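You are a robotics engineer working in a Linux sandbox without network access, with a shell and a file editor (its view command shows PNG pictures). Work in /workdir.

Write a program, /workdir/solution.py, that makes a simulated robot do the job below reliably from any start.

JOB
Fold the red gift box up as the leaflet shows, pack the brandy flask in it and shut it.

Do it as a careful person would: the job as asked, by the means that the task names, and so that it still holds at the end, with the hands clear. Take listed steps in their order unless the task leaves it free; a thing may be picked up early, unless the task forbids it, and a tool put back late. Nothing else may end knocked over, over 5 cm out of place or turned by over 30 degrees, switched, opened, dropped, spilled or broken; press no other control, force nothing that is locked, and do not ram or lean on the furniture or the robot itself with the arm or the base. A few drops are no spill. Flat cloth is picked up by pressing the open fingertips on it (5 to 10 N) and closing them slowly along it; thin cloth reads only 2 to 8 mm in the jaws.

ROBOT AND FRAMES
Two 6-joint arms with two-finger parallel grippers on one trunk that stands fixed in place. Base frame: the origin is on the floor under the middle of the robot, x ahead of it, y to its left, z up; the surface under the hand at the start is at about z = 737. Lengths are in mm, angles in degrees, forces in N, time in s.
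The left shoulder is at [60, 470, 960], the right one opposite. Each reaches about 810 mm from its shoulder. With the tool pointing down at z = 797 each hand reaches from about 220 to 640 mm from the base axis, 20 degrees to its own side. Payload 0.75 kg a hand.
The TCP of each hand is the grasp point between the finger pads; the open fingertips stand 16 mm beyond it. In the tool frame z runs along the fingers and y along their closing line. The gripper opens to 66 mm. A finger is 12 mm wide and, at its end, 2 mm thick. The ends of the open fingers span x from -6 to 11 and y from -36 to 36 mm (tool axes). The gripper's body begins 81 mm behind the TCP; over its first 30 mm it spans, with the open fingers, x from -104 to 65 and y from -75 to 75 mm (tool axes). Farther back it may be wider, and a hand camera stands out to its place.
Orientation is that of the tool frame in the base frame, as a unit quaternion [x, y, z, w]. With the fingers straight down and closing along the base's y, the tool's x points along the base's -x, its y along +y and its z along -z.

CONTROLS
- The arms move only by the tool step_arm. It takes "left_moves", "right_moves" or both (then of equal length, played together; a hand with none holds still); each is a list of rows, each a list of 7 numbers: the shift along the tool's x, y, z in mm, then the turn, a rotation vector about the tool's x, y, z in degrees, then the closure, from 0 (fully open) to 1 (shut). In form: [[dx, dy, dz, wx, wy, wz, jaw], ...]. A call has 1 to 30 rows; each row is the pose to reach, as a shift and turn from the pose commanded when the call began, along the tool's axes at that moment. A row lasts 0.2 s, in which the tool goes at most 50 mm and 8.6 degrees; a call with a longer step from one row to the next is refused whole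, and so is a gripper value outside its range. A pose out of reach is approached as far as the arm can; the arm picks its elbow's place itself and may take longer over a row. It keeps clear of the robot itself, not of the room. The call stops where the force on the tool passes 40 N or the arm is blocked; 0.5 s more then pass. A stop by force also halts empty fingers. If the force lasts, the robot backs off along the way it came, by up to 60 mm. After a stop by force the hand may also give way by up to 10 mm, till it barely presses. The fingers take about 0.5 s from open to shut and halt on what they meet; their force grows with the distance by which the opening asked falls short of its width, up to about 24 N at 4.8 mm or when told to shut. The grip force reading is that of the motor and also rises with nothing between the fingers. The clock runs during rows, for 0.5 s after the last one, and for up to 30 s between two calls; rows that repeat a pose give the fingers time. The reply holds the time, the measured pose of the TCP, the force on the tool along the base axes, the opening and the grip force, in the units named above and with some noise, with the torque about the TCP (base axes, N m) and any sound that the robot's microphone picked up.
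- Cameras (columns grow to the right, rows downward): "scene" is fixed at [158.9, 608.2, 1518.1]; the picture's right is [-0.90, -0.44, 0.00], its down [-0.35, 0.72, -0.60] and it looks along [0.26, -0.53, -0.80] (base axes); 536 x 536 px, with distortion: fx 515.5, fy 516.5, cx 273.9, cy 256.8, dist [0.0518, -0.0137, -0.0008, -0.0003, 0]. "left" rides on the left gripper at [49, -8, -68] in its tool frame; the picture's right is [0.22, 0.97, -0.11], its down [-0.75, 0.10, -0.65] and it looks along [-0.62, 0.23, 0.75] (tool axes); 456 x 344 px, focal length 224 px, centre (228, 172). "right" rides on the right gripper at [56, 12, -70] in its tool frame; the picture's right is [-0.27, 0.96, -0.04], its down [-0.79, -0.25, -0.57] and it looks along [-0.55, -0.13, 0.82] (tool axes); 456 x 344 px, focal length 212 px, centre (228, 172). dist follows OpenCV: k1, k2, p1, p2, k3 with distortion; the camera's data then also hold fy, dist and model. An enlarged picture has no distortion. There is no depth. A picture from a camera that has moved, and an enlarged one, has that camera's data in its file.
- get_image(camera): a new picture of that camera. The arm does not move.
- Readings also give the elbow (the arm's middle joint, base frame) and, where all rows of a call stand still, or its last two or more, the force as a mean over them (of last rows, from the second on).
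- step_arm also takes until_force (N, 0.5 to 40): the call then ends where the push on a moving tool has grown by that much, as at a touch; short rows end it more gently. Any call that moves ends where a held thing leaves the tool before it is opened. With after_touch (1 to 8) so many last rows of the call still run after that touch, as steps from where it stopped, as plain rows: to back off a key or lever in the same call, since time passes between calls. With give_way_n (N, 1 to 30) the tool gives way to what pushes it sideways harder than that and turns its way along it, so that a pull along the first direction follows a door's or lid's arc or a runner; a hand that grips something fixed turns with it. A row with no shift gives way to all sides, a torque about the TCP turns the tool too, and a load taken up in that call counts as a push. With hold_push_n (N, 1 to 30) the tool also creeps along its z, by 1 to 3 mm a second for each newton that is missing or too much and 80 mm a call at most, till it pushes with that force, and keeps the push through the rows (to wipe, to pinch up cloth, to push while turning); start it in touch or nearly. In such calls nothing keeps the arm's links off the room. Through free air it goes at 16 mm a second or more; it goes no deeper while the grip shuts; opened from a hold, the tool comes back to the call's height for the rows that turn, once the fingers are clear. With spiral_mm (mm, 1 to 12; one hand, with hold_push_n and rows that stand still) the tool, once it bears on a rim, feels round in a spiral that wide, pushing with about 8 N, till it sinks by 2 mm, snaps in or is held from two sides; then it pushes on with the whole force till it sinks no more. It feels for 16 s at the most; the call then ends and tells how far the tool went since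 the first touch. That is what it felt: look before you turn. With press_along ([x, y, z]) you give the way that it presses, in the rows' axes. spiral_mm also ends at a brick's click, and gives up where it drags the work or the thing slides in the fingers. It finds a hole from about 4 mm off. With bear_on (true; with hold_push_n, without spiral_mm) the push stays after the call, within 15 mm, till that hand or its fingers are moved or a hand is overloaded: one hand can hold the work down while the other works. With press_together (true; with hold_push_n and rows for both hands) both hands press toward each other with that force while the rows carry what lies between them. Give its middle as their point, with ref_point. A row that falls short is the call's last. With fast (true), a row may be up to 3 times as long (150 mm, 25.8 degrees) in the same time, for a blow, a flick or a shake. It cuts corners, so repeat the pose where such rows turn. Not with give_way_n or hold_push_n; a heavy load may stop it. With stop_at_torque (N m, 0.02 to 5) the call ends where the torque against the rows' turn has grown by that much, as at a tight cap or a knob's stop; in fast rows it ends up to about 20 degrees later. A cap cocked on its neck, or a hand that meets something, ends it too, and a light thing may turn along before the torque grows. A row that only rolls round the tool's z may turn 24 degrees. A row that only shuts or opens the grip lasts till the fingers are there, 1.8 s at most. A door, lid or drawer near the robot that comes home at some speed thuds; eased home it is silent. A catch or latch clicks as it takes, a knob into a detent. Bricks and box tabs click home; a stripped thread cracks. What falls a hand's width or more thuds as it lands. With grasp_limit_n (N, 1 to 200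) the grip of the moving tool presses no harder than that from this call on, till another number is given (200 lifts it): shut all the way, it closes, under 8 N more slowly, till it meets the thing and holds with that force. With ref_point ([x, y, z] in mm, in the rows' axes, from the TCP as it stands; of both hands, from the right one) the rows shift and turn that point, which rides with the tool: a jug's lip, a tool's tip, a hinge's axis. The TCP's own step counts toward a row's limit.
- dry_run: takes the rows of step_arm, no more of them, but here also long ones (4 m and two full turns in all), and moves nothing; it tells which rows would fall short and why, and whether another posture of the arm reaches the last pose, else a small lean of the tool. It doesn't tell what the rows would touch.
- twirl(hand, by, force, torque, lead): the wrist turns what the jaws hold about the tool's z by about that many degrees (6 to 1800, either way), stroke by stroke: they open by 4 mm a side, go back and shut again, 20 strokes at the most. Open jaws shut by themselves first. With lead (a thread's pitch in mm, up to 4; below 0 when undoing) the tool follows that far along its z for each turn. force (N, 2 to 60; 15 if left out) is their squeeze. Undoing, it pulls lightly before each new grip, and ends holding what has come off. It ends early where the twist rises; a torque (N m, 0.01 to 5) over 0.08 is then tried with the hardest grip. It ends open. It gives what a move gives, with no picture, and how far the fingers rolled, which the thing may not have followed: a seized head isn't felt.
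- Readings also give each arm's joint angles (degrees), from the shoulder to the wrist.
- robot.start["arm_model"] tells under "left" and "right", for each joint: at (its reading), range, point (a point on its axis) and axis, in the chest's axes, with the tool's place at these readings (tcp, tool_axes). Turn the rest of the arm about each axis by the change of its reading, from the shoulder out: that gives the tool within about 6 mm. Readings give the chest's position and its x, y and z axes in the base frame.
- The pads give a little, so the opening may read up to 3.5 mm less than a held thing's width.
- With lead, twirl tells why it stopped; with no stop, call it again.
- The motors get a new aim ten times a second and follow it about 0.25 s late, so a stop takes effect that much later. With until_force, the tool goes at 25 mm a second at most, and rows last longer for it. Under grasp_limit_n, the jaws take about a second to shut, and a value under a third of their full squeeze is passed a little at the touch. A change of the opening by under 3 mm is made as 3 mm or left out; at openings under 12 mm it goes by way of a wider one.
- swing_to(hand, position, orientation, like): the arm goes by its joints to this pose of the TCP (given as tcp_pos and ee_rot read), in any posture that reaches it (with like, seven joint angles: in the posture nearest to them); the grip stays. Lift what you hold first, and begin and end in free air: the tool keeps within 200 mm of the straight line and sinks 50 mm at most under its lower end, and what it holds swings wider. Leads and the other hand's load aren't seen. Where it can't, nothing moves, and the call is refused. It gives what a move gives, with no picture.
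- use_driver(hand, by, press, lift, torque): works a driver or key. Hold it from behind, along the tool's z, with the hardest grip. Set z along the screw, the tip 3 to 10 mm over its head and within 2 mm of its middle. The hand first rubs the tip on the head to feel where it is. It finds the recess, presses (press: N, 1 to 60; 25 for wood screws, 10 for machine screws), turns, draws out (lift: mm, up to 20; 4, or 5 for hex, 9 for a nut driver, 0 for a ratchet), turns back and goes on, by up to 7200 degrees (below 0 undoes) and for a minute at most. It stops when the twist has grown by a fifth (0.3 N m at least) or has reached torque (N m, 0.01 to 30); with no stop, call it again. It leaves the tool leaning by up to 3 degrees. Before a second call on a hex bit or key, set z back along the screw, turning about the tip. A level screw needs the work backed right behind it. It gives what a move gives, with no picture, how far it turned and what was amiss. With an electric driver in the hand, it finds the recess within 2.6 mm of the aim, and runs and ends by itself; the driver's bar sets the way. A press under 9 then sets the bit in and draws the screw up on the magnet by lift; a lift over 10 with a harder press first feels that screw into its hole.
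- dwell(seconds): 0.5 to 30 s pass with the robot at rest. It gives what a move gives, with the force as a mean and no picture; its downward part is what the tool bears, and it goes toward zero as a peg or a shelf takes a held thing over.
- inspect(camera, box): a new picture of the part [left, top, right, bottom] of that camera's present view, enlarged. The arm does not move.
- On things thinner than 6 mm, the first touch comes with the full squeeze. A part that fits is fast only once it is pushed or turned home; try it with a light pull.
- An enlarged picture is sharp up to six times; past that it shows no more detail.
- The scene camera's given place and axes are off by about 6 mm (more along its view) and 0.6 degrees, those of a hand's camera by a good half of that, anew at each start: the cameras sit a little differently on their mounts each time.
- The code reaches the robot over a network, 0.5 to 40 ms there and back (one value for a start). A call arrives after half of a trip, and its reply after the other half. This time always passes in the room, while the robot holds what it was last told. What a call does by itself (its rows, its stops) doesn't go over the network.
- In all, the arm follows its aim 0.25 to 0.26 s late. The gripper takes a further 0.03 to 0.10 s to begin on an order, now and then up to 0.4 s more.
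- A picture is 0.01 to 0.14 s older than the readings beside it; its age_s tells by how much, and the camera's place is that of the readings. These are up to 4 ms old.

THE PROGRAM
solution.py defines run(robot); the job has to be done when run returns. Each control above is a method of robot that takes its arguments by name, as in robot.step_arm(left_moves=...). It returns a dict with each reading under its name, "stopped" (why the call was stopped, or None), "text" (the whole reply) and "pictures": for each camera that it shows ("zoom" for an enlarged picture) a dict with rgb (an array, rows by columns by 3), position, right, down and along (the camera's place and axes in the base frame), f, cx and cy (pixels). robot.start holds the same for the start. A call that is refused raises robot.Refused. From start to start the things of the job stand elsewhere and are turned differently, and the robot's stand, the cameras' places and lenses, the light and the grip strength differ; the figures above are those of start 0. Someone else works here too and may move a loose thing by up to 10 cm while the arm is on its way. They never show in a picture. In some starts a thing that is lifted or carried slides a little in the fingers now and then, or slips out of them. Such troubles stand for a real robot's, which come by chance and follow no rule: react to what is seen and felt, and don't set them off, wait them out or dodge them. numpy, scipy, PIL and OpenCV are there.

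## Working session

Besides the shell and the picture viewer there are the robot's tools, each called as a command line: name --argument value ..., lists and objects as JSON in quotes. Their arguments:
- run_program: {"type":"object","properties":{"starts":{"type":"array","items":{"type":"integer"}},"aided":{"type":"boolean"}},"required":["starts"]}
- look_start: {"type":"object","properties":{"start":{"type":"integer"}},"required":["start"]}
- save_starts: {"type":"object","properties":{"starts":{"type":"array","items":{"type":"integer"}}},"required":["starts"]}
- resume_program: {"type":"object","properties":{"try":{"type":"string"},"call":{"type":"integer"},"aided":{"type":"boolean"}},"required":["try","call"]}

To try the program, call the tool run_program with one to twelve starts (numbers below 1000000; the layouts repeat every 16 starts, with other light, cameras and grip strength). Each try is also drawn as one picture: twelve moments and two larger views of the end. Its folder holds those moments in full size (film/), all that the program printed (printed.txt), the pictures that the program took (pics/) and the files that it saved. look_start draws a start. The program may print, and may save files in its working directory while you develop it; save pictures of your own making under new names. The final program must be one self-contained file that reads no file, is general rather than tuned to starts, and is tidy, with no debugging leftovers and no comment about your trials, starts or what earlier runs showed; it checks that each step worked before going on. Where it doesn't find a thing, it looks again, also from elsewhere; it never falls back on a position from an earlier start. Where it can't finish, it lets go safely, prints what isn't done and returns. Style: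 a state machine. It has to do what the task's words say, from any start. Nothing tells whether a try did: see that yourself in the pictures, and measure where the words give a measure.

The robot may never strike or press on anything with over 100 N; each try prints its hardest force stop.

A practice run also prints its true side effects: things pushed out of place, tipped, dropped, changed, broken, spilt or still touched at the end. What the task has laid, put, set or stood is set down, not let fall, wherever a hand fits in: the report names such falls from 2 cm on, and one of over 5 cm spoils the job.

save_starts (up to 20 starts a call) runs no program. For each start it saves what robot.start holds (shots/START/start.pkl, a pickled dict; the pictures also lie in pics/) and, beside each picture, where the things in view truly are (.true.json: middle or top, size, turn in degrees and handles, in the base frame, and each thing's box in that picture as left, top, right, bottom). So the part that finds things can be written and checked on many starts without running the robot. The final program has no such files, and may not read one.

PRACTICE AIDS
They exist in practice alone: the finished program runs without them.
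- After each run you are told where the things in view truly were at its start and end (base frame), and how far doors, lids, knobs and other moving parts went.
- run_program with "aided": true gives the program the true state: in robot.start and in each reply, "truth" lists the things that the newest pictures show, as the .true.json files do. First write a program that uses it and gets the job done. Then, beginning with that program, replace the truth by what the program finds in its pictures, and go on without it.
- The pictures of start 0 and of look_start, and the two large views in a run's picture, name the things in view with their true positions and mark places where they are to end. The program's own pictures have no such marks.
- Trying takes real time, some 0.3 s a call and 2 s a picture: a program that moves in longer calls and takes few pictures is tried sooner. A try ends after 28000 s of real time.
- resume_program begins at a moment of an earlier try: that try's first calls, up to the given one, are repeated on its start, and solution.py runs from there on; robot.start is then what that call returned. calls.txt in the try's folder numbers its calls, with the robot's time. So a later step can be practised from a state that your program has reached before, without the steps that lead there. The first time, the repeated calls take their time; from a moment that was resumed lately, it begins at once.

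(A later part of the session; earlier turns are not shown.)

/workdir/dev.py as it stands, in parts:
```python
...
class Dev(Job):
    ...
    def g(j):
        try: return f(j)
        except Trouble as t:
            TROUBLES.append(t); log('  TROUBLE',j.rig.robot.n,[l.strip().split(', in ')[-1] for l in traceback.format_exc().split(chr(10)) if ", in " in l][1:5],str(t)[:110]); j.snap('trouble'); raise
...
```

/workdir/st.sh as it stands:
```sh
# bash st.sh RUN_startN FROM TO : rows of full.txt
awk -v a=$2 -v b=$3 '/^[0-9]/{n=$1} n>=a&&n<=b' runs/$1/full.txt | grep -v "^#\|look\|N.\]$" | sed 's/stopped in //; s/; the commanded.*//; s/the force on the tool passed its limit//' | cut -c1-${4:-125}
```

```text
truly, parts that move: red gift box left front ear turns from 90 (shut) to 0 (open) degrees: -0 at the start, -0 to 153.2 on the way, 89.4 at the end; red gift box left outer wall turns from 90 (shut) to 0 (open) degrees: -0 at the start, -10.3 to 90.5 on the way, 89.4 at the end; red gift box left wall top turns from 90 (shut) to 0 (open) degrees: 0 at the start, 0 to 135.2 on the way, 94.7 at the end; red gift box left inner wall turns from 90 (shut) to 0 (open) degrees: 0 at the start, 0 to 109.7 on the way, 84.4 at the end; red gift box right front ear turns from 90 (shut) to 0 (open) degrees: -0 at the start, -0 to 153.4 on the way, 89.4 at the end; red gift box front wall turns from 90 (shut) to 0 (open) degrees: 0 at the start, 0 to 91.2 on the way, 88.9 at the end; red gift box left back ear turns from 90 (shut) to 0 (open) degrees: 0 at the start, -4 to 148.4 on the way, 89.4 at the end; red gift box back wall turns from 90 (shut) to 0 (open) degrees: -0 at the start, -0 to 137.2 on the way, 91.6 at the end

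start 215: the program ran to its end; ended at 1331 s after 605 calls; force stops 0; side effects: none; picture: runs/085_start215/film.png
truly, at the start (base frame, mm): red gift box middle [256.0, 6.0, 746.0], turned -129.0 degrees; brandy flask middle [244.0, -251.0, 757.0], turned -52.0 degrees; red gift box inside top [259.0, 4.0, 747.0], turned -129.0 degrees; red gift box right lid wing middle [304.0, -161.0, 746.0], turned to 0.0 degrees (shut 90.0, open 0.0); red gift box tuck flap middle [417.0, -127.0, 746.0], turned to -0.0 degrees (shut 90.0, open 0.0); red gift box back wall middle [312.0, -40.0, 746.0], turned to -0.0 degrees (shut 90.0, open 0.0); red gift box left outer wall middle [330.0, 96.0, 746.0], turned to -0.0 degrees (shut 90.0, open 0.0); red gift box front wall middle [201.0, 51.0, 746.0], turned to 0.0 degrees (shut 90.0, open 0.0); red gift box left back ear middle [380.0, 46.0, 746.0], turned to 0.0 degrees (shut 90.0, open 0.0); red gift box left front ear middle [271.0, 136.0, 746.0], turned to -0.0 degrees (shut 90.0, open 0.0); red gift box left wall top middle [348.0, 118.0, 746.0], turned to 0.0 degrees (shut 90.0, open 0.0); red gift box lid middle [366.0, -84.0, 746.0], turned to -0.0 degrees (shut 90.0, open 0.0); red gift box left inner wall middle [365.0, 138.0, 746.0], turned to 0.0 degrees (shut 90.0, open 0.0); red gift box left lid wing middle [429.0, -9.0, 746.0], turned to 0.0 degrees (shut 90.0, open 0.0); red gift box right outer wall middle [182.0, -85.0, 746.0], turned to -0.0 degrees (shut 90.0, open 0.0); red gift box right back ear middle [241.0, -124.0, 746.0], turned to 0.0 degrees (shut 90.0, open 0.0)
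truly, at the end (base frame, mm): red gift box middle [333.0, 21.0, 746.0], turned -80.0 degrees; brandy flask middle [333.0, 17.0, 760.0], turned -80.0 degrees; red gift box inside top [336.0, 22.0, 747.0], turned -80.0 degrees; red gift box right wall top middle [348.0, -67.0, 794.0], turned to 90.9 degrees (shut 90.0, open 0.0); red gift box right outer wall middle [349.0, -71.0, 770.0], turned to 89.4 degrees (shut 90.0, open 0.0); red gift box right lid wing middle [347.0, -60.0, 775.0], turned to 88.6 degrees (shut 90.0, open 0.0); red gift box right inner wall middle [348.0, -64.0, 771.0], turned to 88.3 degrees (shut 90.0, open 0.0); red gift box right back ear middle [374.0, -63.0, 768.0], turned to 89.4 degrees (shut 90.0, open 0.0); red gift box lid middle [333.0, 21.0, 792.0], turned to 91.4 degrees (shut 90.0, open 0.0); red gift box front wall middle [286.0, 13.0, 770.0], turned to 89.0 degrees (shut 90.0, open 0.0); red gift box tuck flap middle [289.0, 13.0, 769.0], turned to 88.0 degrees (shut 90.0, open 0.0); red gift box back wall middle [379.0, 29.0, 770.0], turned to 91.5 degrees (shut 90.0, open 0.0); red gift box left wall top middle [317.0, 109.0, 794.0], turned to 94.7 degrees (shut 90.0, open 0.0); red gift box left lid wing middle [319.0, 102.0, 775.0], turned to 88.4 degrees (shut 90.0, open 0.0); red gift box left inner wall middle [318.0, 106.0, 770.0], turned to 84.7 degrees (shut 90.0, open 0.0); red gift box left outer wall middle [317.0, 113.0, 770.0], turned to 89.4 degrees (shut 90.0, open 0.0)
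truly, parts that move: red gift box right lid wing turns from 90 (shut) to 0 (open) degrees: 0 at the start, 0 to 105.7 on the way, 88.6 at the end; red gift box tuck flap turns from 90 (shut) to 0 (open) degrees: -0 at the start, -0 to 123.1 on the way, 88 at the end; red gift box back wall turns from 90 (shut) to 0 (open) degrees: -0 at the start, -0 to 138 on the way, 91.5 at the end; red gift box left outer wall turns from 90 (shut) to 0 (open) degrees: -0 at the start, -7.3 to 90.5 on the way, 89.4 at the end; red gift box front wall turns from 90 (shut) to 0 (open) degrees: 0 at the start, 0 to 91.6 on the way, 89 at the end; red gift box left back ear turns from 90 (shut) to 0 (open) degrees: 0 at the start, -5.1 to 148.8 on the way, 89.4 at the end; red gift box left front ear turns from 90 (shut) to 0 (open) degrees: -0 at the start, -0 to 156.4 on the way, 89.4 at the end; red gift box left wall top turns from 90 (shut) to 0 (open) degrees: 0 at the start, -0.5 to 141.1 on the way, 94.7 at the end

start 218: the program ran to its end; ended at 1249 s after 571 calls; force stops 0; side effects: none; picture: runs/085_start218/film.png
truly, at the start (base frame, mm): red gift box middle [320.0, 106.0, 735.0], turned -48.0 degrees; brandy flask middle [334.0, -264.0, 746.0], turned 29.0 degrees; red gift box inside top [323.0, 108.0, 736.0], turned -48.0 degrees; red gift box back wall middle [377.0, 157.0, 735.0], turned to -0.0 degrees (shut 90.0, open 0.0); red gift box lid middle [432.0, 208.0, 735.0], turned to -0.0 degrees (shut 90.0, open 0.0); red gift box left back ear middle [303.0, 236.0, 735.0], turned to 0.0 degrees (shut 90.0, open 0.0); red gift box left lid wing middle [369.0, 278.0, 735.0], turned to 0.0 degrees (shut 90.0, open 0.0);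 red gift box left outer wall middle [244.0, 189.0, 735.0], turned to -0.0 degrees (shut 90.0, open 0.0); red gift box right front ear middle [338.0, -25.0, 735.0], turned to -0.0 degrees (shut 90.0, open 0.0); red gift box tuck flap middle [485.0, 256.0, 735.0], turned to -0.0 degrees (shut 90.0, open 0.0); red gift box right inner wall middle [432.0, -17.0, 735.0], turned to 0.0 degrees (shut 90.0, open 0.0); red gift box left wall top middle [226.0, 209.0, 735.0], turned to 0.0 degrees (shut 90.0, open 0.0); red gift box right lid wing middle [497.0, 139.0, 735.0], turned to 0.0 degrees (shut 90.0, open 0.0); red gift box right back ear middle [449.0, 76.0, 735.0], turned to 0.0 degrees (shut 90.0, open 0.0); red gift box right wall top middle [415.0, 2.0, 735.0], turned to 0.0 degrees (shut 90.0, open 0.0); red gift box left inner wall middle [208.0, 228.0, 735.0], turned to 0.0 degrees (shut 90.0, open 0.0)
truly, at the end (base frame, mm): red gift box middle [341.0, 50.0, 735.0], turned -75.0 degrees; red gift box inside top [345.0, 51.0, 736.0], turned -75.0 degrees; red gift box right wall top middle [363.0, -33.0, 781.0], turned to 94.2 degrees (shut 90.0, open 0.0); red gift box right front ear middle [334.0, -41.0, 757.0], turned to 89.4 degrees (shut 90.0, open 0.0); red gift box right outer wall middle [364.0, -37.0, 758.0], turned to 89.4 degrees (shut 90.0, open 0.0); red gift box right lid wing middle [361.0, -26.0, 763.0], turned to 87.9 degrees (shut 90.0, open 0.0); red gift box right inner wall middle [362.0, -30.0, 758.0], turned to 85.5 degrees (shut 90.0, open 0.0); red gift box right back ear middle [392.0, -26.0, 756.0], turned to 89.5 degrees (shut 90.0, open 0.0); red gift box lid middle [342.0, 50.0, 779.0], turned to 91.2 degrees (shut 90.0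, open 0.0); red gift box front wall middle [290.0, 36.0, 758.0], turned to 89.1 degrees (shut 90.0, open 0.0); red gift box tuck flap middle [293.0, 37.0, 757.0], turned to 88.2 degrees (shut 90.0, open 0.0); red gift box back wall middle [392.0, 63.0, 758.0], turned to 91.4 degrees (shut 90.0, open 0.0); red gift box left wall top middle [319.0, 133.0, 781.0], turned to 94.8 degrees (shut 90.0, open 0.0); red gift box left lid wing middle [322.0, 126.0, 763.0], turned to 88.6 degrees (shut 90.0, open 0.0); red gift box left front ear middle [290.0, 125.0, 757.0], turned to 89.4 degrees (shut 90.0, open 0.0); red gift box left inner wall middle [320.0, 129.0, 758.0], turned to 84.3 degrees (shut 90.0, open 0.0)
truly, parts that move: red gift box back wall turns from 90 (shut) to 0 (open) degrees: -0 at the start, -0 to 136.9 on the way, 91.4 at the end; red gift box lid turns from 90 (shut) to 0 (open) degrees: -0 at the start, -57.3 to 91.2 on the way, 91.2 at the end; red gift box left back ear turns from 90 (shut) to 0 (open) degrees: 0 at the start, -3.6 to 152.6 on the way, 89.5 at the end; red gift box left lid wing turns from 90 (shut) to 0 (open) degrees: 0 at the start, -2.1 to 125.6 on the way, 88.6 at the end; red gift box left outer wall turns from 90 (shut) to 0 (open) degrees: -0 at the start, -5.6 to 90.5 on the way, 89.4 at the end; red gift box right front ear turns from 90 (shut) to 0 (open) degrees: -0 at the start, -0 to 153.8 on the way, 89.4 at the end; red gift box tuck flap turns from 90 (shut) to 0 (open) degrees: -0 at the start, -0 to 124.7 on the way, 88.2 at the end; red gift box right inner wall turns from 90 (shut) to 0 (open) degrees: 0 at the start, 0 to 122.5 on the way, 85.5 at the end

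start 219: the program ran to its end; ended at 1218 s after 562 calls; force stops 0; side effects: none; picture: runs/085_start219/film.png
truly, at the start (base frame, mm): red gift box middle [348.0, 141.0, 746.0], turned -94.0 degrees; brandy flask middle [360.0, -122.0, 757.0], turned 92.0 degrees; red gift box inside top [351.0, 141.0, 747.0], turned -94.0 degrees; red gift box right inner wall middle [334.0, -33.0, 746.0], turned to 0.0 degrees (shut 90.0, open 0.0); red gift box right wall top middle [336.0, -6.0, 746.0], turned to 0.0 degrees (shut 90.0, open 0.0); red gift box right outer wall middle [339.0, 21.0, 746.0], turned to -0.0 degrees (shut 90.0, open 0.0); red gift box right back ear middle [408.0, 23.0, 746.0], turned to 0.0 degrees (shut 90.0, open 0.0); red gift box right front ear middle [270.0, 33.0, 746.0], turned to -0.0 degrees (shut 90.0, open 0.0); red gift box right lid wing middle [479.0, 28.0, 746.0], turned to 0.0 degrees (shut 90.0, open 0.0); red gift box front wall middle [278.0, 146.0, 746.0], turned to 0.0 degrees (shut 90.0, open 0.0); red gift box left front ear middle [288.0, 260.0, 746.0], turned to -0.0 degrees (shut 90.0, open 0.0); red gift box left outer wall middle [357.0, 261.0, 746.0], turned to -0.0 degrees (shut 90.0, open 0.0); red gift box back wall middle [418.0, 136.0, 746.0], turned to -0.0 degrees (shut 90.0, open 0.0); red gift box left wall top middle [359.0, 289.0, 746.0], turned to 0.0 degrees (shut 90.0, open 0.0); red gift box left back ear middle [426.0, 249.0, 746.0], turned to 0.0 degrees (shut 90.0, open 0.0); red gift box left inner wall middle [361.0, 315.0, 746.0], turned to 0.0 degrees (shut 90.0, open 0.0)
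truly, at the end (base frame, mm): red gift box middle [332.0, 40.0, 746.0], turned -83.0 degrees; red gift box inside top [336.0, 40.0, 747.0], turned -83.0 degrees; red gift box right wall top middle [344.0, -53.0, 793.0], turned to 94.2 degrees (shut 90.0, open 0.0); red gift box right front ear middle [317.0, -57.0, 769.0], turned to 89.4 degrees (shut 90.0, open 0.0); red gift box right outer wall middle [344.0, -57.0, 770.0], turned to 89.4 degrees (shut 90.0, open 0.0); red gift box right lid wing middle [343.0, -46.0, 774.0], turned to 88.4 degrees (shut 90.0, open 0.0); red gift box right inner wall middle [344.0, -50.0, 770.0], turned to 85.1 degrees (shut 90.0, open 0.0); red gift box right back ear middle [369.0, -50.0, 768.0], turned to 89.4 degrees (shut 90.0, open 0.0); red gift box lid middle [332.0, 40.0, 791.0], turned to 91.4 degrees (shut 90.0, open 0.0); red gift box front wall middle [286.0, 34.0, 769.0], turned to 89.0 degrees (shut 90.0, open 0.0); red gift box tuck flap middle [289.0, 34.0, 768.0], turned to 88.0 degrees (shut 90.0, open 0.0); red gift box back wall middle [378.0, 45.0, 770.0], turned to 91.6 degrees (shut 90.0, open 0.0); red gift box left wall top middle [320.0, 132.0, 793.0], turned to 94.4 degrees (shut 90.0, open 0.0); red gift box left lid wing middle [322.0, 125.0, 774.0], turned to 88.5 degrees (shut 90.0, open 0.0); red gift box left inner wall middle [321.0, 129.0, 770.0], turned to 84.8 degrees (shut 90.0, open 0.0); red gift box left outer wall middle [320.0, 136.0, 770.0], turned to 89.4 degrees (shut 90.0, open 0.0)
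truly, parts that move: red gift box right inner wall turns from 90 (shut) to 0 (open) degrees: 0 at the start, -0.5 to 121.1 on the way, 85.1 at the end; red gift box right wall top turns from 90 (shut) to 0 (open) degrees: 0 at the start, -1.4 to 136.5 on the way, 94.2 at the end; red gift box right outer wall turns from 90 (shut) to 0 (open) degrees: -0 at the start, -8.3 to 90.6 on the way, 89.4 at the end; red gift box right back ear turns from 90 (shut) to 0 (open) degrees: 0 at the start, -4.1 to 149.3 on the way, 89.4 at the end; red gift box right front ear turns from 90 (shut) to 0 (open) degrees: -0 at the start, -0 to 156.3 on the way, 89.4 at the end; red gift box right lid wing turns from 90 (shut) to 0 (open) degrees: 0 at the start, -0.9 to 102.3 on the way, 88.4 at the end; red gift box front wall turns from 90 (shut) to 0 (open) degrees: 0 at the start, 0 to 91.1 on the way, 89 at the end; red gift box left front ear turns from 90 (shut) to 0 (open) degrees: -0 at the start, -0 to 155.1 on the way, 89.4 at the end

start 223: the program ran to its end; ended at 1237 s after 585 calls; force stops 0; side effects: none; picture: runs/085_start223/film.png
truly, at the start (base frame, mm): red gift box middle [325.0, 116.0, 741.0], turned -86.0 degrees; brandy flask middle [440.0, -109.0, 752.0], turned -63.0 degrees; red gift box inside top [329.0, 116.0, 742.0], turned -86.0 degrees; red gift box left outer wall middle [317.0, 233.0, 741.0], turned to -0.0 degrees (shut 90.0, open 0.0); red gift box left front ear middle [247.0, 223.0, 741.0], turned to -0.0 degrees (shut 90.0, open 0.0); red gift box left wall top middle [315.0, 259.0, 741.0], turned to 0.0 degrees (shut 90.0, open 0.0); red gift box front wall middle [254.0, 110.0, 741.0], turned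 to 0.0 degrees (shut 90.0, open 0.0); red gift box right inner wall middle [338.0, -52.0, 741.0], turned to 0.0 degrees (shut 90.0, open 0.0); red gift box left back ear middle [387.0, 233.0, 741.0], turned to 0.0 degrees (shut 90.0, open 0.0); red gift box right wall top middle [336.0, -27.0, 741.0], turned to 0.0 degrees (shut 90.0, open 0.0); red gift box back wall middle [397.0, 121.0, 741.0], turned to -0.0 degrees (shut 90.0, open 0.0); red gift box right front ear middle [263.0, -2.0, 741.0], turned to -0.0 degrees (shut 90.0, open 0.0); red gift box left inner wall middle [313.0, 283.0, 741.0], turned to 0.0 degrees (shut 90.0, open 0.0); red gift box right outer wall middle [334.0, -2.0, 741.0], turned to -0.0 degrees (shut 90.0, open 0.0); red gift box left lid wing middle [460.0, 225.0, 741.0], turned to 0.0 degrees (shut 90.0, open 0.0); red gift box lid middle [466.0, 126.0, 741.0], turned to -0.0 degrees (shut 90.0, open 0.0)
truly, at the end (base frame, mm): red gift box middle [338.0, 44.0, 741.0], turned -85.0 degrees; brandy flask middle [339.0, 40.0, 755.0], turned -86.0 degrees; red gift box inside top [342.0, 44.0, 742.0], turned -85.0 degrees; red gift box right wall top middle [346.0, -48.0, 785.0], turned to 94.2 degrees (shut 90.0, open 0.0); red gift box right outer wall middle [346.0, -51.0, 763.0], turned to 89.4 degrees (shut 90.0, open 0.0); red gift box right front ear middle [318.0, -50.0, 762.0], turned to 89.4 degrees (shut 90.0, open 0.0); red gift box right lid wing middle [346.0, -40.0, 767.0], turned to 88.3 degrees (shut 90.0, open 0.0); red gift box right inner wall middle [346.0, -44.0, 763.0], turned to 85.0 degrees (shut 90.0, open 0.0); red gift box right back ear middle [374.0, -46.0, 761.0], turned to 89.4 degrees (shut 90.0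, open 0.0); red gift box lid middle [339.0, 44.0, 783.0], turned to 91.4 degrees (shut 90.0, open 0.0); red gift box front wall middle [289.0, 40.0, 763.0], turned to 89.1 degrees (shut 90.0, open 0.0); red gift box tuck flap middle [292.0, 40.0, 762.0], turned to 88.0 degrees (shut 90.0, open 0.0); red gift box back wall middle [387.0, 48.0, 763.0], turned to 91.4 degrees (shut 90.0, open 0.0); red gift box left wall top middle [331.0, 136.0, 785.0], turned to 94.8 degrees (shut 90.0, open 0.0); red gift box left lid wing middle [332.0, 128.0, 768.0], turned to 88.4 degrees (shut 90.0, open 0.0); red gift box left inner wall middle [331.0, 132.0, 763.0], turned to 84.3 degrees (shut 90.0, open 0.0)
truly, parts that move: red gift box left outer wall turns from 90 (shut) to 0 (open) degrees: -0 at the start, -10.6 to 90.5 on the way, 89.4 at the end; red gift box left front ear turns from 90 (shut) to 0 (open) degrees: -0 at the start, -0 to 154.2 on the way, 89.4 at the end; red gift box left wall top turns from 90 (shut) to 0 (open) degrees: 0 at the start, -2.9 to 135.7 on the way, 94.8 at the end; red gift box front wall turns from 90 (shut) to 0 (open) degrees: 0 at the start, 0 to 91.3 on the way, 89.1 at the end; red gift box right inner wall turns from 90 (shut) to 0 (open) degrees: 0 at the start, -1.4 to 119.2 on the way, 85 at the end; red gift box left back ear turns from 90 (shut) to 0 (open) degrees: 0 at the start, -4.8 to 150.4 on the way, 89.4 at the end; red gift box right wall top turns from 90 (shut) to 0 (open) degrees: 0 at the start, -1.5 to 136.4 on the way, 94.2 at the end; red gift box back wall turns from 90 (shut) to 0 (open) degrees: -0 at the start, -0 to 137.7 on the way, 91.4 at the end

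start 208: the program ran to its end; ended at 1269 s after 586 calls; force stops 0; side effects: none; picture: runs/085_start208/film.png
truly, at the start (base frame, mm): red gift box middle [340.0, 188.0, 739.0], turned -91.0 degrees; brandy flask middle [429.0, -128.0, 750.0], turned 159.0 degrees; red gift box inside top [344.0, 188.0, 740.0], turned -91.0 degrees; red gift box left back ear middle [420.0, 302.0, 739.0], turned to 0.0 degrees (shut 90.0, open 0.0); red gift box left outer wall middle [342.0, 309.0, 739.0], turned to -0.0 degrees (shut 90.0, open 0.0); red gift box left wall top middle [343.0, 338.0, 739.0], turned to -0.0 degrees (shut 90.0, open 0.0); red gift box left inner wall middle [343.0, 366.0, 739.0], turned to 0.0 degrees (shut 90.0, open 0.0); red gift box right inner wall middle [337.0, 9.0, 739.0], turned to 0.0 degrees (shut 90.0, open 0.0); red gift box left lid wing middle [500.0, 288.0, 739.0], turned to 0.0 degrees (shut 90.0, open 0.0); red gift box back wall middle [419.0, 186.0, 739.0], turned to -0.0 degrees (shut 90.0, open 0.0); red gift box right wall top middle [337.0, 37.0, 739.0], turned to -0.0 degrees (shut 90.0, open 0.0); red gift box left front ear middle [265.0, 304.0, 739.0], turned to -0.0 degrees (shut 90.0, open 0.0); red gift box right outer wall middle [338.0, 66.0, 739.0], turned to -0.0 degrees (shut 90.0, open 0.0); red gift box lid middle [497.0, 185.0, 739.0], turned to -0.0 degrees (shut 90.0, open 0.0); red gift box right back ear middle [416.0, 71.0, 739.0], turned to 0.0 degrees (shut 90.0, open 0.0); red gift box front wall middle [261.0, 189.0, 739.0], turned to 0.0 degrees (shut 90.0, open 0.0)
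truly, at the end (base frame, mm): red gift box middle [334.0, 9.0, 739.0], turned -75.0 degrees; brandy flask middle [334.0, 6.0, 753.0], turned -76.0 degrees; red gift box inside top [338.0, 10.0, 740.0], turned -75.0 degrees; red gift box right wall top middle [358.0, -81.0, 790.0], turned to 90.1 degrees (shut 90.0, open 0.0); red gift box right front ear middle [328.0, -89.0, 763.0], turned to 89.4 degrees (shut 90.0, open 0.0); red gift box right outer wall middle [359.0, -84.0, 765.0], turned to 89.4 degrees (shut 90.0, open 0.0); red gift box right lid wing middle [356.0, -73.0, 769.0], turned to 88.7 degrees (shut 90.0, open 0.0); red gift box right inner wall middle [357.0, -77.0, 765.0], turned to 89.1 degrees (shut 90.0, open 0.0); red gift box right back ear middle [387.0, -73.0, 762.0], turned to 89.5 degrees (shut 90.0, open 0.0); red gift box lid middle [335.0, 9.0, 788.0], turned to 91.1 degrees (shut 90.0, open 0.0); red gift box front wall middle [282.0, -5.0, 764.0], turned to 89.0 degrees (shut 90.0, open 0.0); red gift box tuck flap middle [285.0, -5.0, 763.0], turned to 88.4 degrees (shut 90.0, open 0.0); red gift box back wall middle [385.0, 23.0, 765.0], turned to 91.5 degrees (shut 90.0, open 0.0); red gift box left wall top middle [310.0, 98.0, 790.0], turned to 93.1 degrees (shut 90.0, open 0.0); red gift box left lid wing middle [312.0, 91.0, 769.0], turned to 88.7 degrees (shut 90.0, open 0.0); red gift box left inner wall middle [311.0, 95.0, 765.0], turned to 86.1 degrees (shut 90.0, open 0.0)
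truly, parts that move: red gift box left back ear turns from 90 (shut) to 0 (open) degrees: 0 at the start, -4.2 to 149.2 on the way, 89.5 at the end; red gift box left outer wall turns from 90 (shut) to 0 (open) degrees: -0 at the start, -8.2 to 90.5 on the way, 89.5 at the end; red gift box left wall top turns from 90 (shut) to 0 (open) degrees: -0 at the start, -2.4 to 132.2 on the way, 93.1 at the end; red gift box left inner wall turns from 90 (shut) to 0 (open) degrees: 0 at the start, 0 to 108.5 on the way, 86.1 at the end; red gift box right inner wall turns from 90 (shut) to 0 (open) degrees: 0 at the start, -1.6 to 123.6 on the way, 89.1 at the end; red gift box left lid wing turns from 90 (shut) to 0 (open) degrees: 0 at the start, 0 to 107.2 on the way, 88.7 at the end; red gift box back wall turns from 90 (shut) to 0 (open) degrees: -0 at the start, -0.1 to 137.4 on the way, 91.5 at the end; red gift box right wall top turns from 90 (shut) to 0 (open) degrees: -0 at the start, -1.5 to 126.8 on the way, 90.1 at the end

start 211: the program ran to its end; ended at 1275 s after 593 calls; force stops 0; side effects: none; picture: runs/085_start211/film.png
truly, at the start (base frame, mm): red gift box middle [276.0, 203.0, 743.0], turned -75.0 degrees; brandy flask middle [449.0, 6.0, 754.0], turned 12.0 degrees; red gift box inside top [280.0, 204.0, 745.0], turned -75.0 degrees; red gift box right inner wall middle [322.0, 35.0, 743.0], turned to -0.0 degrees (shut 90.0, open 0.0); red gift box right wall top middle [314.0, 63.0, 743.0], turned to -0.0 degrees (shut 90.0, open 0.0); red gift box right outer wall middle [306.0, 92.0, 743.0], turned to -0.0 degrees (shut 90.0, open 0.0); red gift box right front ear middle [228.0, 78.0, 743.0], turned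 to -0.0 degrees (shut 90.0, open 0.0); red gift box right back ear middle [381.0, 120.0, 743.0], turned to 0.0 degrees (shut 90.0, open 0.0); red gift box left lid wing middle [405.0, 339.0, 743.0], turned to 0.0 degrees (shut 90.0, open 0.0); red gift box left back ear middle [323.0, 328.0, 743.0], turned to 0.0 degrees (shut 90.0, open 0.0); red gift box front wall middle [199.0, 182.0, 743.0], turned to 0.0 degrees (shut 90.0, open 0.0); red gift box lid middle [429.0, 246.0, 743.0], turned to -0.0 degrees (shut 90.0, open 0.0); red gift box left wall top middle [237.0, 343.0, 743.0], turned to -0.0 degrees (shut 90.0, open 0.0); red gift box left outer wall middle [245.0, 314.0, 743.0], turned to -0.0 degrees (shut 90.0, open 0.0); red gift box left inner wall middle [229.0, 372.0, 743.0], turned to -0.0 degrees (shut 90.0, open 0.0); red gift box back wall middle [354.0, 225.0, 743.0], turned to -0.0 degrees (shut 90.0, open 0.0)
truly, at the end (base frame, mm): red gift box middle [333.0, 13.0, 743.0], turned -79.0 degrees; red gift box right wall top middle [349.0, -70.0, 797.0], turned to 90.4 degrees (shut 90.0, open 0.0); red gift box right front ear middle [318.0, -76.0, 769.0], turned to 89.4 degrees (shut 90.0, open 0.0); red gift box right outer wall middle [350.0, -74.0, 770.0], turned to 89.5 degrees (shut 90.0, open 0.0); red gift box right lid wing middle [347.0, -63.0, 775.0], turned to 88.8 degrees (shut 90.0, open 0.0); red gift box right inner wall middle [348.0, -67.0, 771.0], turned to 88.8 degrees (shut 90.0, open 0.0); red gift box right back ear middle [378.0, -65.0, 768.0], turned to 89.5 degrees (shut 90.0, open 0.0); red gift box lid middle [333.0, 13.0, 795.0], turned to 91.2 degrees (shut 90.0, open 0.0); red gift box front wall middle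 [280.0, 3.0, 770.0], turned to 89.1 degrees (shut 90.0, open 0.0); red gift box tuck flap middle [283.0, 4.0, 769.0], turned to 88.3 degrees (shut 90.0, open 0.0); red gift box back wall middle [385.0, 23.0, 770.0], turned to 91.4 degrees (shut 90.0, open 0.0); red gift box left wall top middle [317.0, 97.0, 797.0], turned to 87.0 degrees (shut 90.0, open 0.0); red gift box left lid wing middle [318.0, 89.0, 775.0], turned to 88.7 degrees (shut 90.0, open 0.0); red gift box left inner wall middle [318.0, 93.0, 771.0], turned to 92.4 degrees (shut 90.0, open 0.0); red gift box left front ear middle [287.0, 91.0, 769.0], turned to 89.4 degrees (shut 90.0, open 0.0); red gift box left outer wall middle [317.0, 100.0, 770.0], turned to 89.5 degrees (shut 90.0, open 0.0)
truly, parts that move: red gift box right inner wall turns from 90 (shut) to 0 (open) degrees: -0 at the start, -0.8 to 121.9 on the way, 88.8 at the end; red gift box right wall top turns from 90 (shut) to 0 (open) degrees: -0 at the start, -0.5 to 132.5 on the way, 90.4 at the end; red gift box right outer wall turns from 90 (shut) to 0 (open) degrees: -0 at the start, -5.3 to 90.5 on the way, 89.5 at the end; red gift box right front ear turns from 90 (shut) to 0 (open) degrees: -0 at the start, -0 to 143 on the way, 89.4 at the end; red gift box right back ear turns from 90 (shut) to 0 (open) degrees: 0 at the start, -3.5 to 147.1 on the way, 89.5 at the end; red gift box left lid wing turns from 90 (shut) to 0 (open) degrees: 0 at the start, 0 to 109 on the way, 88.7 at the end; red gift box left back ear turns from 90 (shut) to 0 (open) degrees: 0 at the start, -3.5 to 148.6 on the way, 89.5 at the end; red gift box front wall turns from 90 (shut) to 0 (open) degrees: 0 at the start, 0 to 91.3 on the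 way, 89.1 at the end

start 212: the program ran to its end; ended at 1233 s after 576 calls; force stops 0; side effects: none; picture: runs/085_start212/film.png
truly, at the start (base frame, mm): red gift box middle [289.0, 98.0, 745.0], turned -99.0 degrees; brandy flask middle [391.0, -246.0, 756.0], turned 98.0 degrees; red gift box inside top [294.0, 97.0, 746.0], turned -99.0 degrees; red gift box right inner wall middle [264.0, -75.0, 745.0], turned to 0.0 degrees (shut 90.0, open 0.0); red gift box left outer wall middle [307.0, 218.0, 745.0], turned to -0.0 degrees (shut 90.0, open 0.0); red gift box right back ear middle [349.0, -30.0, 745.0], turned to 0.0 degrees (shut 90.0, open 0.0); red gift box right wall top middle [267.0, -49.0, 745.0], turned to 0.0 degrees (shut 90.0, open 0.0); red gift box left back ear middle [384.0, 203.0, 745.0], turned to 0.0 degrees (shut 90.0, open 0.0); red gift box back wall middle [368.0, 86.0, 745.0], turned to -0.0 degrees (shut 90.0, open 0.0); red gift box left wall top middle [311.0, 245.0, 745.0], turned to 0.0 degrees (shut 90.0, open 0.0); red gift box right outer wall middle [271.0, -22.0, 745.0], turned to -0.0 degrees (shut 90.0, open 0.0); red gift box left front ear middle [230.0, 226.0, 745.0], turned to -0.0 degrees (shut 90.0, open 0.0); red gift box left inner wall middle [315.0, 271.0, 745.0], turned to 0.0 degrees (shut 90.0, open 0.0); red gift box front wall middle [211.0, 110.0, 745.0], turned to 0.0 degrees (shut 90.0, open 0.0); red gift box right lid wing middle [431.0, -27.0, 745.0], turned to 0.0 degrees (shut 90.0, open 0.0); red gift box left lid wing middle [462.0, 176.0, 745.0], turned to 0.0 degrees (shut 90.0, open 0.0)
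truly, at the end (base frame, mm): red gift box middle [336.0, 27.0, 744.0], turned -76.0 degrees; brandy flask middle [338.0, 24.0, 758.0], turned 103.0 degrees; red gift box inside top [341.0, 28.0, 746.0], turned -76.0 degrees; red gift box right wall top middle [359.0, -64.0, 792.0], turned to 83.9 degrees (shut 90.0, open 0.0); red gift box right front ear middle [328.0, -72.0, 767.0], turned to 89.5 degrees (shut 90.0, open 0.0); red gift box right outer wall middle [360.0, -68.0, 768.0], turned to 89.5 degrees (shut 90.0, open 0.0); red gift box right lid wing middle [357.0, -57.0, 773.0], turned to 87.1 degrees (shut 90.0, open 0.0); red gift box right inner wall middle [358.0, -61.0, 770.0], turned to 96.6 degrees (shut 90.0, open 0.0); red gift box right back ear middle [390.0, -57.0, 766.0], turned to 89.5 degrees (shut 90.0, open 0.0); red gift box lid middle [337.0, 27.0, 790.0], turned to 91.0 degrees (shut 90.0, open 0.0); red gift box front wall middle [282.0, 13.0, 768.0], turned to 89.0 degrees (shut 90.0, open 0.0); red gift box tuck flap middle [285.0, 14.0, 767.0], turned to 88.5 degrees (shut 90.0, open 0.0); red gift box back wall middle [390.0, 40.0, 768.0], turned to 91.5 degrees (shut 90.0, open 0.0); red gift box left wall top middle [313.0, 118.0, 792.0], turned to 90.1 degrees (shut 90.0, open 0.0); red gift box left lid wing middle [315.0, 111.0, 773.0], turned to 88.6 degrees (shut 90.0, open 0.0); red gift box left inner wall middle [314.0, 115.0, 769.0], turned to 89.1 degrees (shut 90.0, open 0.0)
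truly, parts that move: red gift box right inner wall turns from 90 (shut) to 0 (open) degrees: 0 at the start, -0.2 to 123.7 on the way, 96.6 at the end; red gift box left outer wall turns from 90 (shut) to 0 (open) degrees: -0 at the start, -6.8 to 90.5 on the way, 89.4 at the end; red gift box right back ear turns from 90 (shut) to 0 (open) degrees: 0 at the start, -4 to 151.1 on the way, 89.5 at the end; red gift box right wall top turns from 90 (shut) to 0 (open) degrees: 0 at the start, -2.2 to 134.5 on the way, 83.9 at the end; red gift box left back ear turns from 90 (shut) to 0 (open) degrees: 0 at the start, -4 to 147.6 on the way, 89.5 at the end; red gift box back wall turns from 90 (shut) to 0 (open) degrees: -0 at the start, -0 to 137.2 on the way, 91.5 at the end; red gift box left wall top turns from 90 (shut) to 0 (open) degrees: 0 at the start, -0.8 to 135.6 on the way, 90.1 at the end; red gift box right outer wall turns from 90 (shut) to 0 (open) degrees: -0 at the start, -6.2 to 90.6 on the way, 89.5 at the end

start 216: the program ran to its end; ended at 1259 s after 574 calls; force stops 0; side effects: none; picture: runs/085_start216/film.png
truly, at the start (base frame, mm): red gift box middle [256.0, 127.0, 740.0], turned -81.0 degrees; brandy flask middle [360.0, -132.0, 751.0], turned -105.0 degrees; red gift box inside top [261.0, 128.0, 742.0], turned -81.0 degrees; red gift box right inner wall middle [285.0, -47.0, 740.0], turned to 0.0 degrees (shut 90.0, open 0.0); red gift box right wall top middle [281.0, -19.0, 740.0], turned to -0.0 degrees (shut 90.0, open 0.0); red gift box right outer wall middle [276.0, 9.0, 740.0], turned to -0.0 degrees (shut 90.0, open 0.0); red gift box left back ear middle [314.0, 251.0, 740.0],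 turned to 0.0 degrees (shut 90.0, open 0.0); red gift box left lid wing middle [395.0, 252.0, 740.0], turned to 0.0 degrees (shut 90.0, open 0.0); red gift box right front ear middle [199.0, 3.0, 740.0], turned to -0.0 degrees (shut 90.0, open 0.0); red gift box right back ear middle [351.0, 28.0, 740.0], turned to 0.0 degrees (shut 90.0, open 0.0); red gift box back wall middle [334.0, 140.0, 740.0], turned to -0.0 degrees (shut 90.0, open 0.0); red gift box lid middle [411.0, 152.0, 740.0], turned to -0.0 degrees (shut 90.0, open 0.0); red gift box left outer wall middle [237.0, 245.0, 740.0], turned to -0.0 degrees (shut 90.0, open 0.0); red gift box left wall top middle [232.0, 273.0, 740.0], turned to -0.0 degrees (shut 90.0, open 0.0); red gift box left inner wall middle [228.0, 301.0, 740.0], turned to 0.0 degrees (shut 90.0, open 0.0); red gift box tuck flap middle [483.0, 164.0, 740.0], turned to -0.0 degrees (shut 90.0, open 0.0)
truly, at the end (base frame, mm): red gift box middle [335.0, 13.0, 740.0], turned -83.0 degrees; brandy flask middle [336.0, 11.0, 754.0], turned -82.0 degrees; red gift box inside top [339.0, 14.0, 741.0], turned -83.0 degrees; red gift box right wall top middle [346.0, -76.0, 791.0], turned to 92.8 degrees (shut 90.0, open 0.0); red gift box right front ear middle [316.0, -80.0, 765.0], turned to 89.4 degrees (shut 90.0, open 0.0); red gift box right outer wall middle [347.0, -80.0, 766.0], turned to 89.5 degrees (shut 90.0, open 0.0); red gift box right lid wing middle [345.0, -69.0, 770.0], turned to 88.7 degrees (shut 90.0, open 0.0); red gift box right inner wall middle [346.0, -73.0, 766.0], turned to 86.4 degrees (shut 90.0, open 0.0); red gift box right back ear middle [376.0, -72.0, 764.0], turned to 89.5 degrees (shut 90.0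, open 0.0); red gift box lid middle [335.0, 13.0, 789.0], turned to 91.1 degrees (shut 90.0, open 0.0); red gift box front wall middle [281.0, 6.0, 765.0], turned to 89.0 degrees (shut 90.0, open 0.0); red gift box tuck flap middle [284.0, 7.0, 764.0], turned to 88.4 degrees (shut 90.0, open 0.0); red gift box back wall middle [387.0, 20.0, 766.0], turned to 91.5 degrees (shut 90.0, open 0.0); red gift box left wall top middle [323.0, 103.0, 791.0], turned to 93.6 degrees (shut 90.0, open 0.0); red gift box left lid wing middle [324.0, 95.0, 770.0], turned to 88.7 degrees (shut 90.0, open 0.0); red gift box left front ear middle [292.0, 99.0, 765.0], turned to 89.4 degrees (shut 90.0, open 0.0)
truly, parts that move: red gift box right inner wall turns from 90 (shut) to 0 (open) degrees: 0 at the start, 0 to 123.9 on the way, 86.4 at the end; red gift box right wall top turns from 90 (shut) to 0 (open) degrees: -0 at the start, -3.4 to 127.3 on the way, 92.8 at the end; red gift box right outer wall turns from 90 (shut) to 0 (open) degrees: -0 at the start, -6.5 to 90.6 on the way, 89.5 at the end; red gift box left back ear turns from 90 (shut) to 0 (open) degrees: 0 at the start, -3.8 to 150 on the way, 89.5 at the end; red gift box left lid wing turns from 90 (shut) to 0 (open) degrees: 0 at the start, -3.3 to 109.2 on the way, 88.7 at the end; red gift box right front ear turns from 90 (shut) to 0 (open) degrees: -0 at the start, -0 to 151.4 on the way, 89.4 at the end; red gift box right back ear turns from 90 (shut) to 0 (open) degrees: 0 at the start, -3.8 to 149.1 on the way, 89.5 at the end; red gift box back wall turns from 90 (shut) to 0 (open) degrees: -0 at the start, -0 to 137.1 on the way, 91.5 at the end

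start 220: the program ran to its end; ended at 1263 s after 592 calls; force stops 0; side effects: none; picture: runs/085_start220/film.png
truly, at the start (base frame, mm): red gift box middle [405.0, 159.0, 737.0], turned -65.0 degrees; brandy flask middle [466.0, -223.0, 748.0], turned -19.0 degrees; red gift box inside top [409.0, 161.0, 738.0], turned -65.0 degrees; red gift box left back ear middle [430.0, 291.0, 737.0], turned to 0.0 degrees (shut 90.0, open 0.0); red gift box back wall middle [477.0, 192.0, 737.0], turned to -0.0 degrees (shut 90.0, open 0.0); red gift box left outer wall middle [356.0, 265.0, 737.0], turned to -0.0 degrees (shut 90.0, open 0.0); red gift box left wall top middle [344.0, 293.0, 737.0], turned to -0.0 degrees (shut 90.0, open 0.0); red gift box left lid wing middle [508.0, 314.0, 737.0], turned to 0.0 degrees (shut 90.0, open 0.0); red gift box lid middle [548.0, 225.0, 737.0], turned to -0.0 degrees (shut 90.0, open 0.0); red gift box left inner wall middle [332.0, 319.0, 737.0], turned to -0.0 degrees (shut 90.0, open 0.0); red gift box left front ear middle [289.0, 226.0, 737.0], turned to -0.0 degrees (shut 90.0, open 0.0); red gift box front wall middle [333.0, 126.0, 737.0], turned to 0.0 degrees (shut 90.0, open 0.0); red gift box right back ear middle [521.0, 93.0, 737.0], turned to 0.0 degrees (shut 90.0, open 0.0); red gift box tuck flap middle [615.0, 255.0, 737.0], turned to -0.0 degrees (shut 90.0, open 0.0); red gift box right lid wing middle [590.0, 136.0, 737.0], turned to 0.0 degrees (shut 90.0, open 0.0); red gift box right outer wall middle [453.0, 53.0, 737.0], turned to -0.0 degrees (shut 90.0, open 0.0)
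truly, at the end (base frame, mm): red gift box middle [339.0, 12.0, 737.0], turned -76.0 degrees; red gift box inside top [343.0, 13.0, 738.0], turned -76.0 degrees; red gift box right wall top middle [359.0, -72.0, 790.0], turned to 90.0 degrees (shut 90.0, open 0.0); red gift box right front ear middle [329.0, -79.0, 762.0], turned to 89.4 degrees (shut 90.0, open 0.0); red gift box right outer wall middle [360.0, -75.0, 764.0], turned to 89.5 degrees (shut 90.0, open 0.0); red gift box right lid wing middle [357.0, -64.0, 768.0], turned to 88.8 degrees (shut 90.0, open 0.0); red gift box right inner wall middle [358.0, -68.0, 764.0], turned to 89.3 degrees (shut 90.0, open 0.0); red gift box right back ear middle [388.0, -65.0, 761.0], turned to 89.5 degrees (shut 90.0, open 0.0); red gift box lid middle [339.0, 12.0, 788.0], turned to 91.2 degrees (shut 90.0, open 0.0); red gift box front wall middle [287.0, 0.0, 763.0], turned to 89.0 degrees (shut 90.0, open 0.0); red gift box tuck flap middle [290.0, 0.0, 762.0], turned to 88.3 degrees (shut 90.0, open 0.0); red gift box back wall middle [389.0, 24.0, 764.0], turned to 91.4 degrees (shut 90.0, open 0.0); red gift box left wall top middle [318.0, 96.0, 790.0], turned to 94.5 degrees (shut 90.0, open 0.0); red gift box left lid wing middle [320.0, 89.0, 768.0], turned to 88.6 degrees (shut 90.0, open 0.0); red gift box left front ear middle [289.0, 89.0, 762.0], turned to 89.4 degrees (shut 90.0, open 0.0); red gift box left inner wall middle [319.0, 93.0, 764.0], turned to 84.9 degrees (shut 90.0, open 0.0)
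truly, parts that move: red gift box left back ear turns from 90 (shut) to 0 (open) degrees: 0 at the start, -3.8 to 145.5 on the way, 89.5 at the end; red gift box back wall turns from 90 (shut) to 0 (open) degrees: -0 at the start, -0.1 to 137.2 on the way, 91.4 at the end; red gift box left outer wall turns from 90 (shut) to 0 (open) degrees: -0 at the start, -9.5 to 90.4 on the way, 89.5 at the end; red gift box left wall top turns from 90 (shut) to 0 (open) degrees: -0 at the start, -0 to 123.1 on the way, 94.5 at the end; red gift box left lid wing turns from 90 (shut) to 0 (open) degrees: 0 at the start, -1.1 to 102.6 on the way, 88.6 at the end; red gift box lid turns from 90 (shut) to 0 (open) degrees: -0 at the start, -57.5 to 91.2 on the way, 91.2 at the end; red gift box left inner wall turns from 90 (shut) to 0 (open) degrees: -0 at the start, -0 to 109.6 on the way, 84.9 at the end; red gift box left front ear turns from 90 (shut) to 0 (open) degrees: -0 at the start, -0 to 153.7 on the way, 89.4 at the end
```

```bash
cd /workdir && for d in runs/085_*; do echo "$(basename $d) $(grep '^#' $d/log.txt | tail -1) $(grep -o '[lr]fe=1[0-9][0-9]' <(grep 'wipe_ear+13' $d/full.txt) | tr '\n' ' ')"; grep TROUBLE $d/log.txt | cut -c1-200; done; python t33.py 085
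```

```text
085_start208 #586 None lfe=152 rfe=155 
085_start209 #276 raise the long walls 
  TROUBLE 162 ['raise_long_walls', 'take_flap', 'pinch_flap', 'scoop'] stopped in row 6 (right hand): the force on the tool passed its limit at 40 N (the readings are from after the
  TROUBLE 197 ['raise_long_walls', 'take_flap', 'pinch_flap', 'scoop'] stopped in row 6 (right hand): the force on the tool passed its limit at 40 N (the readings are from after the
  TROUBLE 226 ['raise_long_walls', 'take_flap', 'pinch_flap', 'scoop'] stopped in row 6 (right hand): the force on the tool passed its limit at 40 N (the readings are from after the
  TROUBLE 261 ['raise_long_walls', 'take_flap', 'pinch_flap', 'scoop'] stopped in row 2 (right hand): the force on the tool passed its limit at 40 N (the readings are from after the
085_start211 #593 None lfe=144 rfe=142 
085_start212 #576 None lfe=152 rfe=153 
085_start213 #625 None lfe=155 rfe=154 
085_start214 #581 None lfe=153 rfe=153 
085_start215 #605 None lfe=156 rfe=150 
085_start216 #574 None lfe=155 rfe=151 
085_start218 #571 None lfe=155 rfe=154 
085_start219 #562 None lfe=155 rfe=156 
085_start220 #592 None lfe=154 rfe=151 
085_start223 #585 None lfe=154 rfe=155 
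```

```bash
cd /workdir; rm -rf old/src_085; cp -r src old/src_085; grep -m1 ^box runs/085_start209/log.txt | cut -c1-60; bash st.sh 085_start209 150 163 100 | grep -v TEXT; echo; bash st.sh 085_start209 191 197 100 | grep -v TEXT; echo;  bash st.sh 085_start209 256 261 100 | grep -v TEXT; grep -n "look" runs/085_start209/full.txt | cut -c1-80
```

```text
box [384. -25. 739.] -14 [189.  98.  45.] flask (array([ 418
152 ready+1 [-0 0 0] t0 l 25,0,7 g60 F19 r 25,180,127 g66 F8
153 touch_flap+3 [-0 0 0] t0 l 25,-0,7 g60 F20 r 25,167,19 g66 F8
154 touch_flap+5 [-0 -1 0] t0 l 25,-0,7 g60 F18 r 26,168,16 g66 F22
155 touch_flap+7 [-0 -1 0] t0 l 25,-0,7 g60 F20 r 27,167,16 g66 F36
156 scoop+10 ro=4 [-0 0 0] t0 l 25,-0,7 g60 F20 r 25,162,32 g66 F12
157 scoop+14 [-0 0 0] t0 l 25,-0,7 g60 F19 r 25,167,27 g66 F7
158 touch_flap+3 [-0 0 0] t0 l 25,-0,7 g60 F19 r 25,167,19 g66 F8
159 touch_flap+4 [-0 0 0] t0 l 25,-0,7 g60 F18 r 26,167,19 g66 F4
160 touch_flap+4 [-0 0 0] t0 l 25,-0,7 g60 F19 r 26,169,18 g66 F4
161 touch_flap+5 [-0 0 0] t0 l 25,-0,7 g60 F18 r 25,168,16 g66 F26
162 touch_flap+7 [-0 -1 0] t0 l 26,-1,7 g60 F3 r 25,168,15 g66 F4
  TROUBLE 162 ['raise_long_walls', 'take_flap', 'pinch_flap', 'scoop'] row 6 (right hand):  at 40 N 

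191 scoop+14 [-0 -1 -0] t0 l 25,-0,7 g60 F16 r 25,167,28 g66 F7
192 touch_flap+3 [-0 -1 -0] t0 l 25,-0,7 g60 F16 r 25,168,20 g66 F7
193 touch_flap+4 [-0 -1 -0] t0 l 25,-0,7 g60 F15 r 26,168,20 g66 F8
194 touch_flap+4 [-0 -1 -0] t0 l 25,-0,7 g60 F15 r 27,167,19 g66 F4
195 touch_flap+4 [-0 -1 -0] t0 l 25,-0,7 g60 F16 r 24,169,18 g66 F3
196 touch_flap+5 [-0 -1 -0] t0 l 25,-0,7 g60 F16 r 24,169,16 g66 F29
197 touch_flap+7 [-0 -1 -0] t0 l 25,-0,7 g60 F1 r 24,169,15 g66 F5
  TROUBLE 197 ['raise_long_walls', 'take_flap', 'pinch_flap', 'scoop'] row 6 (right hand):  at 40 N 

256 touch_flap+4 [ 0 -0 0] t0 l 26,0,7 g60 F16 r 27,166,19 g66 F3
257 touch_flap+4 [ 0 -0 0] t0 l 26,0,7 g60 F17 r 23,168,18 g66 F2
258 touch_flap+4 [ 0 -0 0] t0 l 26,0,7 g60 F17 r 25,169,17 g66 F4
259 touch_flap+5 [ 0 -0 0] t0 l 26,0,7 g60 F16 r 25,169,16 g66 F24
260 touch_flap+7 [ 0 -0 0] t0 l 26,0,7 g60 F15 r 26,168,15 g66 F40
261 scoop+17 [ 0 -0 0] t0 l 26,-0,7 g60 F1 r 25,168,15 g66 F5
  TROUBLE 261 ['raise_long_walls', 'take_flap', 'pinch_flap', 'scoop'] row 2 (right hand):  at 40 N 
21:   look0 err [184   7] [ 0.  0. -0.]
51:   look1 err [214   3] [-0. -0. -0.] li:17/7
56:   look2 err [174   4] [ 0. -0. -0.] li:15/6
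74:   look3 err [231   2] [ 1.  1. -0.]
79:   look4 err [176   1] [0. 1. 0.] li:16/6
99:   look5 err [237   2] [-0.  0.  0.]
104:   look6 err [177   2] [ 1. -0.  0.] li:16/6
118:   look7 err [229   2] [0. 0. 0.]
123:   look8 err [175   1] [-0.  0. -0.] li:15/6
143:   look9 err [232   1] [ 0.  0. -0.]
```

```bash
cd /workdir && cat > t34.py <<'E'
"""felt table height (lower tip) and force at the touch / after the slide"""
import glob,re,sys
for f in sorted(sum((glob.glob(f'runs/{r}_start*/full.txt') for r in sys.argv[1:]),[])):
    H={'l':[],'r':[]}
    for line in open(f):
        w=line.split()
        if len(w)<2 or w[1] not in('touch_flap+5','touch_flap+7'): continue
        for s in 'lr':
            m=re.search(rf' {s} (-?\d+),(-?\d+),(-?\d+) g(\d+) F(\d+)',line)
            if m and int(m[2])>135 and int(m[3])<25 and int(m[4])>55: H[s].append(f' {int(m[3])-10}:{m[5]}' if w[1][-1]=='5' else f'/{m[5]}')
    print(f[5:-9].replace('start',''),'L',''.join(H['l'][:6]),' R',''.join(H['r'][:6]))
E
python t34.py 078 081 085 | paste - - | column -t -s$'\t'; sed -n '/^def calibrate/,/^def agreement/p' src/d_vision.py
```

```text
def calibrate(views, eyes, blank):
    """Fit the errors of both arms and of all cameras, and the flat blank's place and size, to the pictures."""
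    errors = [eye.error for eye in eyes.values()]
    spreads = [np.repeat([3, .4] if eye.arm else [8, .7], 3) for eye in eyes.values()]
    for hand in HANDS:
        errors += [eyes[hand].arm.offsets, eyes[hand].arm.shift]
        spreads += [[2, 1, 1, 4, 2, 4], [3, 3, 3]]

    def build(values):
        for error, part in zip(errors, np.split(values[7:], np.cumsum([len(error) for error in errors]))):
            error[:] = part
        for view in views:
            view.locate()
        return Box(values[:3], values[3], values[4:7])

    values, _, misses = fit(views, build, np.concatenate([blank.origin, [blank.yaw], blank.size, *errors]),
                            np.concatenate([[20, 20, 8, 5, 8, 7, 4], *spreads]), (60, 50, 40, 30, 20, 14, 10, 6, 4, 4))
    return build(values), misses


def agreement(views, box):bash: column: command not found
```

```bash
cd /workdir && python t34.py 078 081 085
```

```text
078_177 L  1:12/18 1:10/17 1:13/15  R  5:21/37 5:20/35 5:24/35
078_178 L  2:18/28 2:16/22 2:14/25  R  3:13/16
078_179 L  1:7/14  R  2:11/21 2:12/19 2:13/19
078_180 L  3:18/31 3:16/34 3:19/35  R  1:14/27
078_181 L  1:11/13  R  1:11/19 1:16/17 1:13/25
078_182 L  1:9/18 1:13/23 1:8/21  R  2:9/14
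078_183 L  3:12/14 3:11/16 3:11/15  R  2:11/31 2:14/31 2:20/32
078_185 L  1:11/12 1:9/10 1:12/9  R  2:10/20
078_186 L  3:17/31  R  1:9/16 1:7/16 1:5/13
078_187 L  1:10/14  R  2:10/25 3:8/24 2:12/28
078_189 L  1:9/10 1:12/11 1:7/9  R  2:7/17
078_191 L  2:11/22  R  2:14/18 2:12/22 2:14/18
081_197 L  2:14/26  R  0:11/15 0:13/15 0:15/19
081_199 L  1:8/14 1:4/9 1:9/8  R  2:15/31
081_202 L  2:19/35  R  1:15/18 1:7/12 1:10/18
081_203 L  3:15/27  R  1:8/18 1:10/20 1:13/23
081_207 L  2:19/20  R  1:12/14 1:12/17 1:7/16
085_208 L  1:13/20 1:14/14 1:9/20  R  -1:9/14
085_209 L  2:14/18 2:9/20 2:13/22  R  6:22/36 6:26/4 6:21/34
085_211 L  2:15/19  R  1:8/13 1:12/17 1:14/19
085_212 L  2:13/26 2:16/28 2:18/28  R  1:8/16
085_213 L  1:11/22  R  2:10/15 2:10/20 2:14/18
085_214 L  2:6/17 2:13/18 2:11/26  R  2:14/26
085_215 L  2:9/17 2:9/9 2:11/17  R  1:5/10 1:6/11 0:10/11
085_216 L  1:9/14  R  1:9/17 1:8/16 1:7/18
085_218 L  3:19/29  R  1:8/17 1:11/14 1:11/17
085_219 L  2:13/29  R  1:12/19 1:14/24 1:11/26
085_220 L  1:6/13 1:11/14 1:12/14  R  0:7/12
085_223 L  2:14/24  R  1:11/19 1:11/18 1:13/21
```

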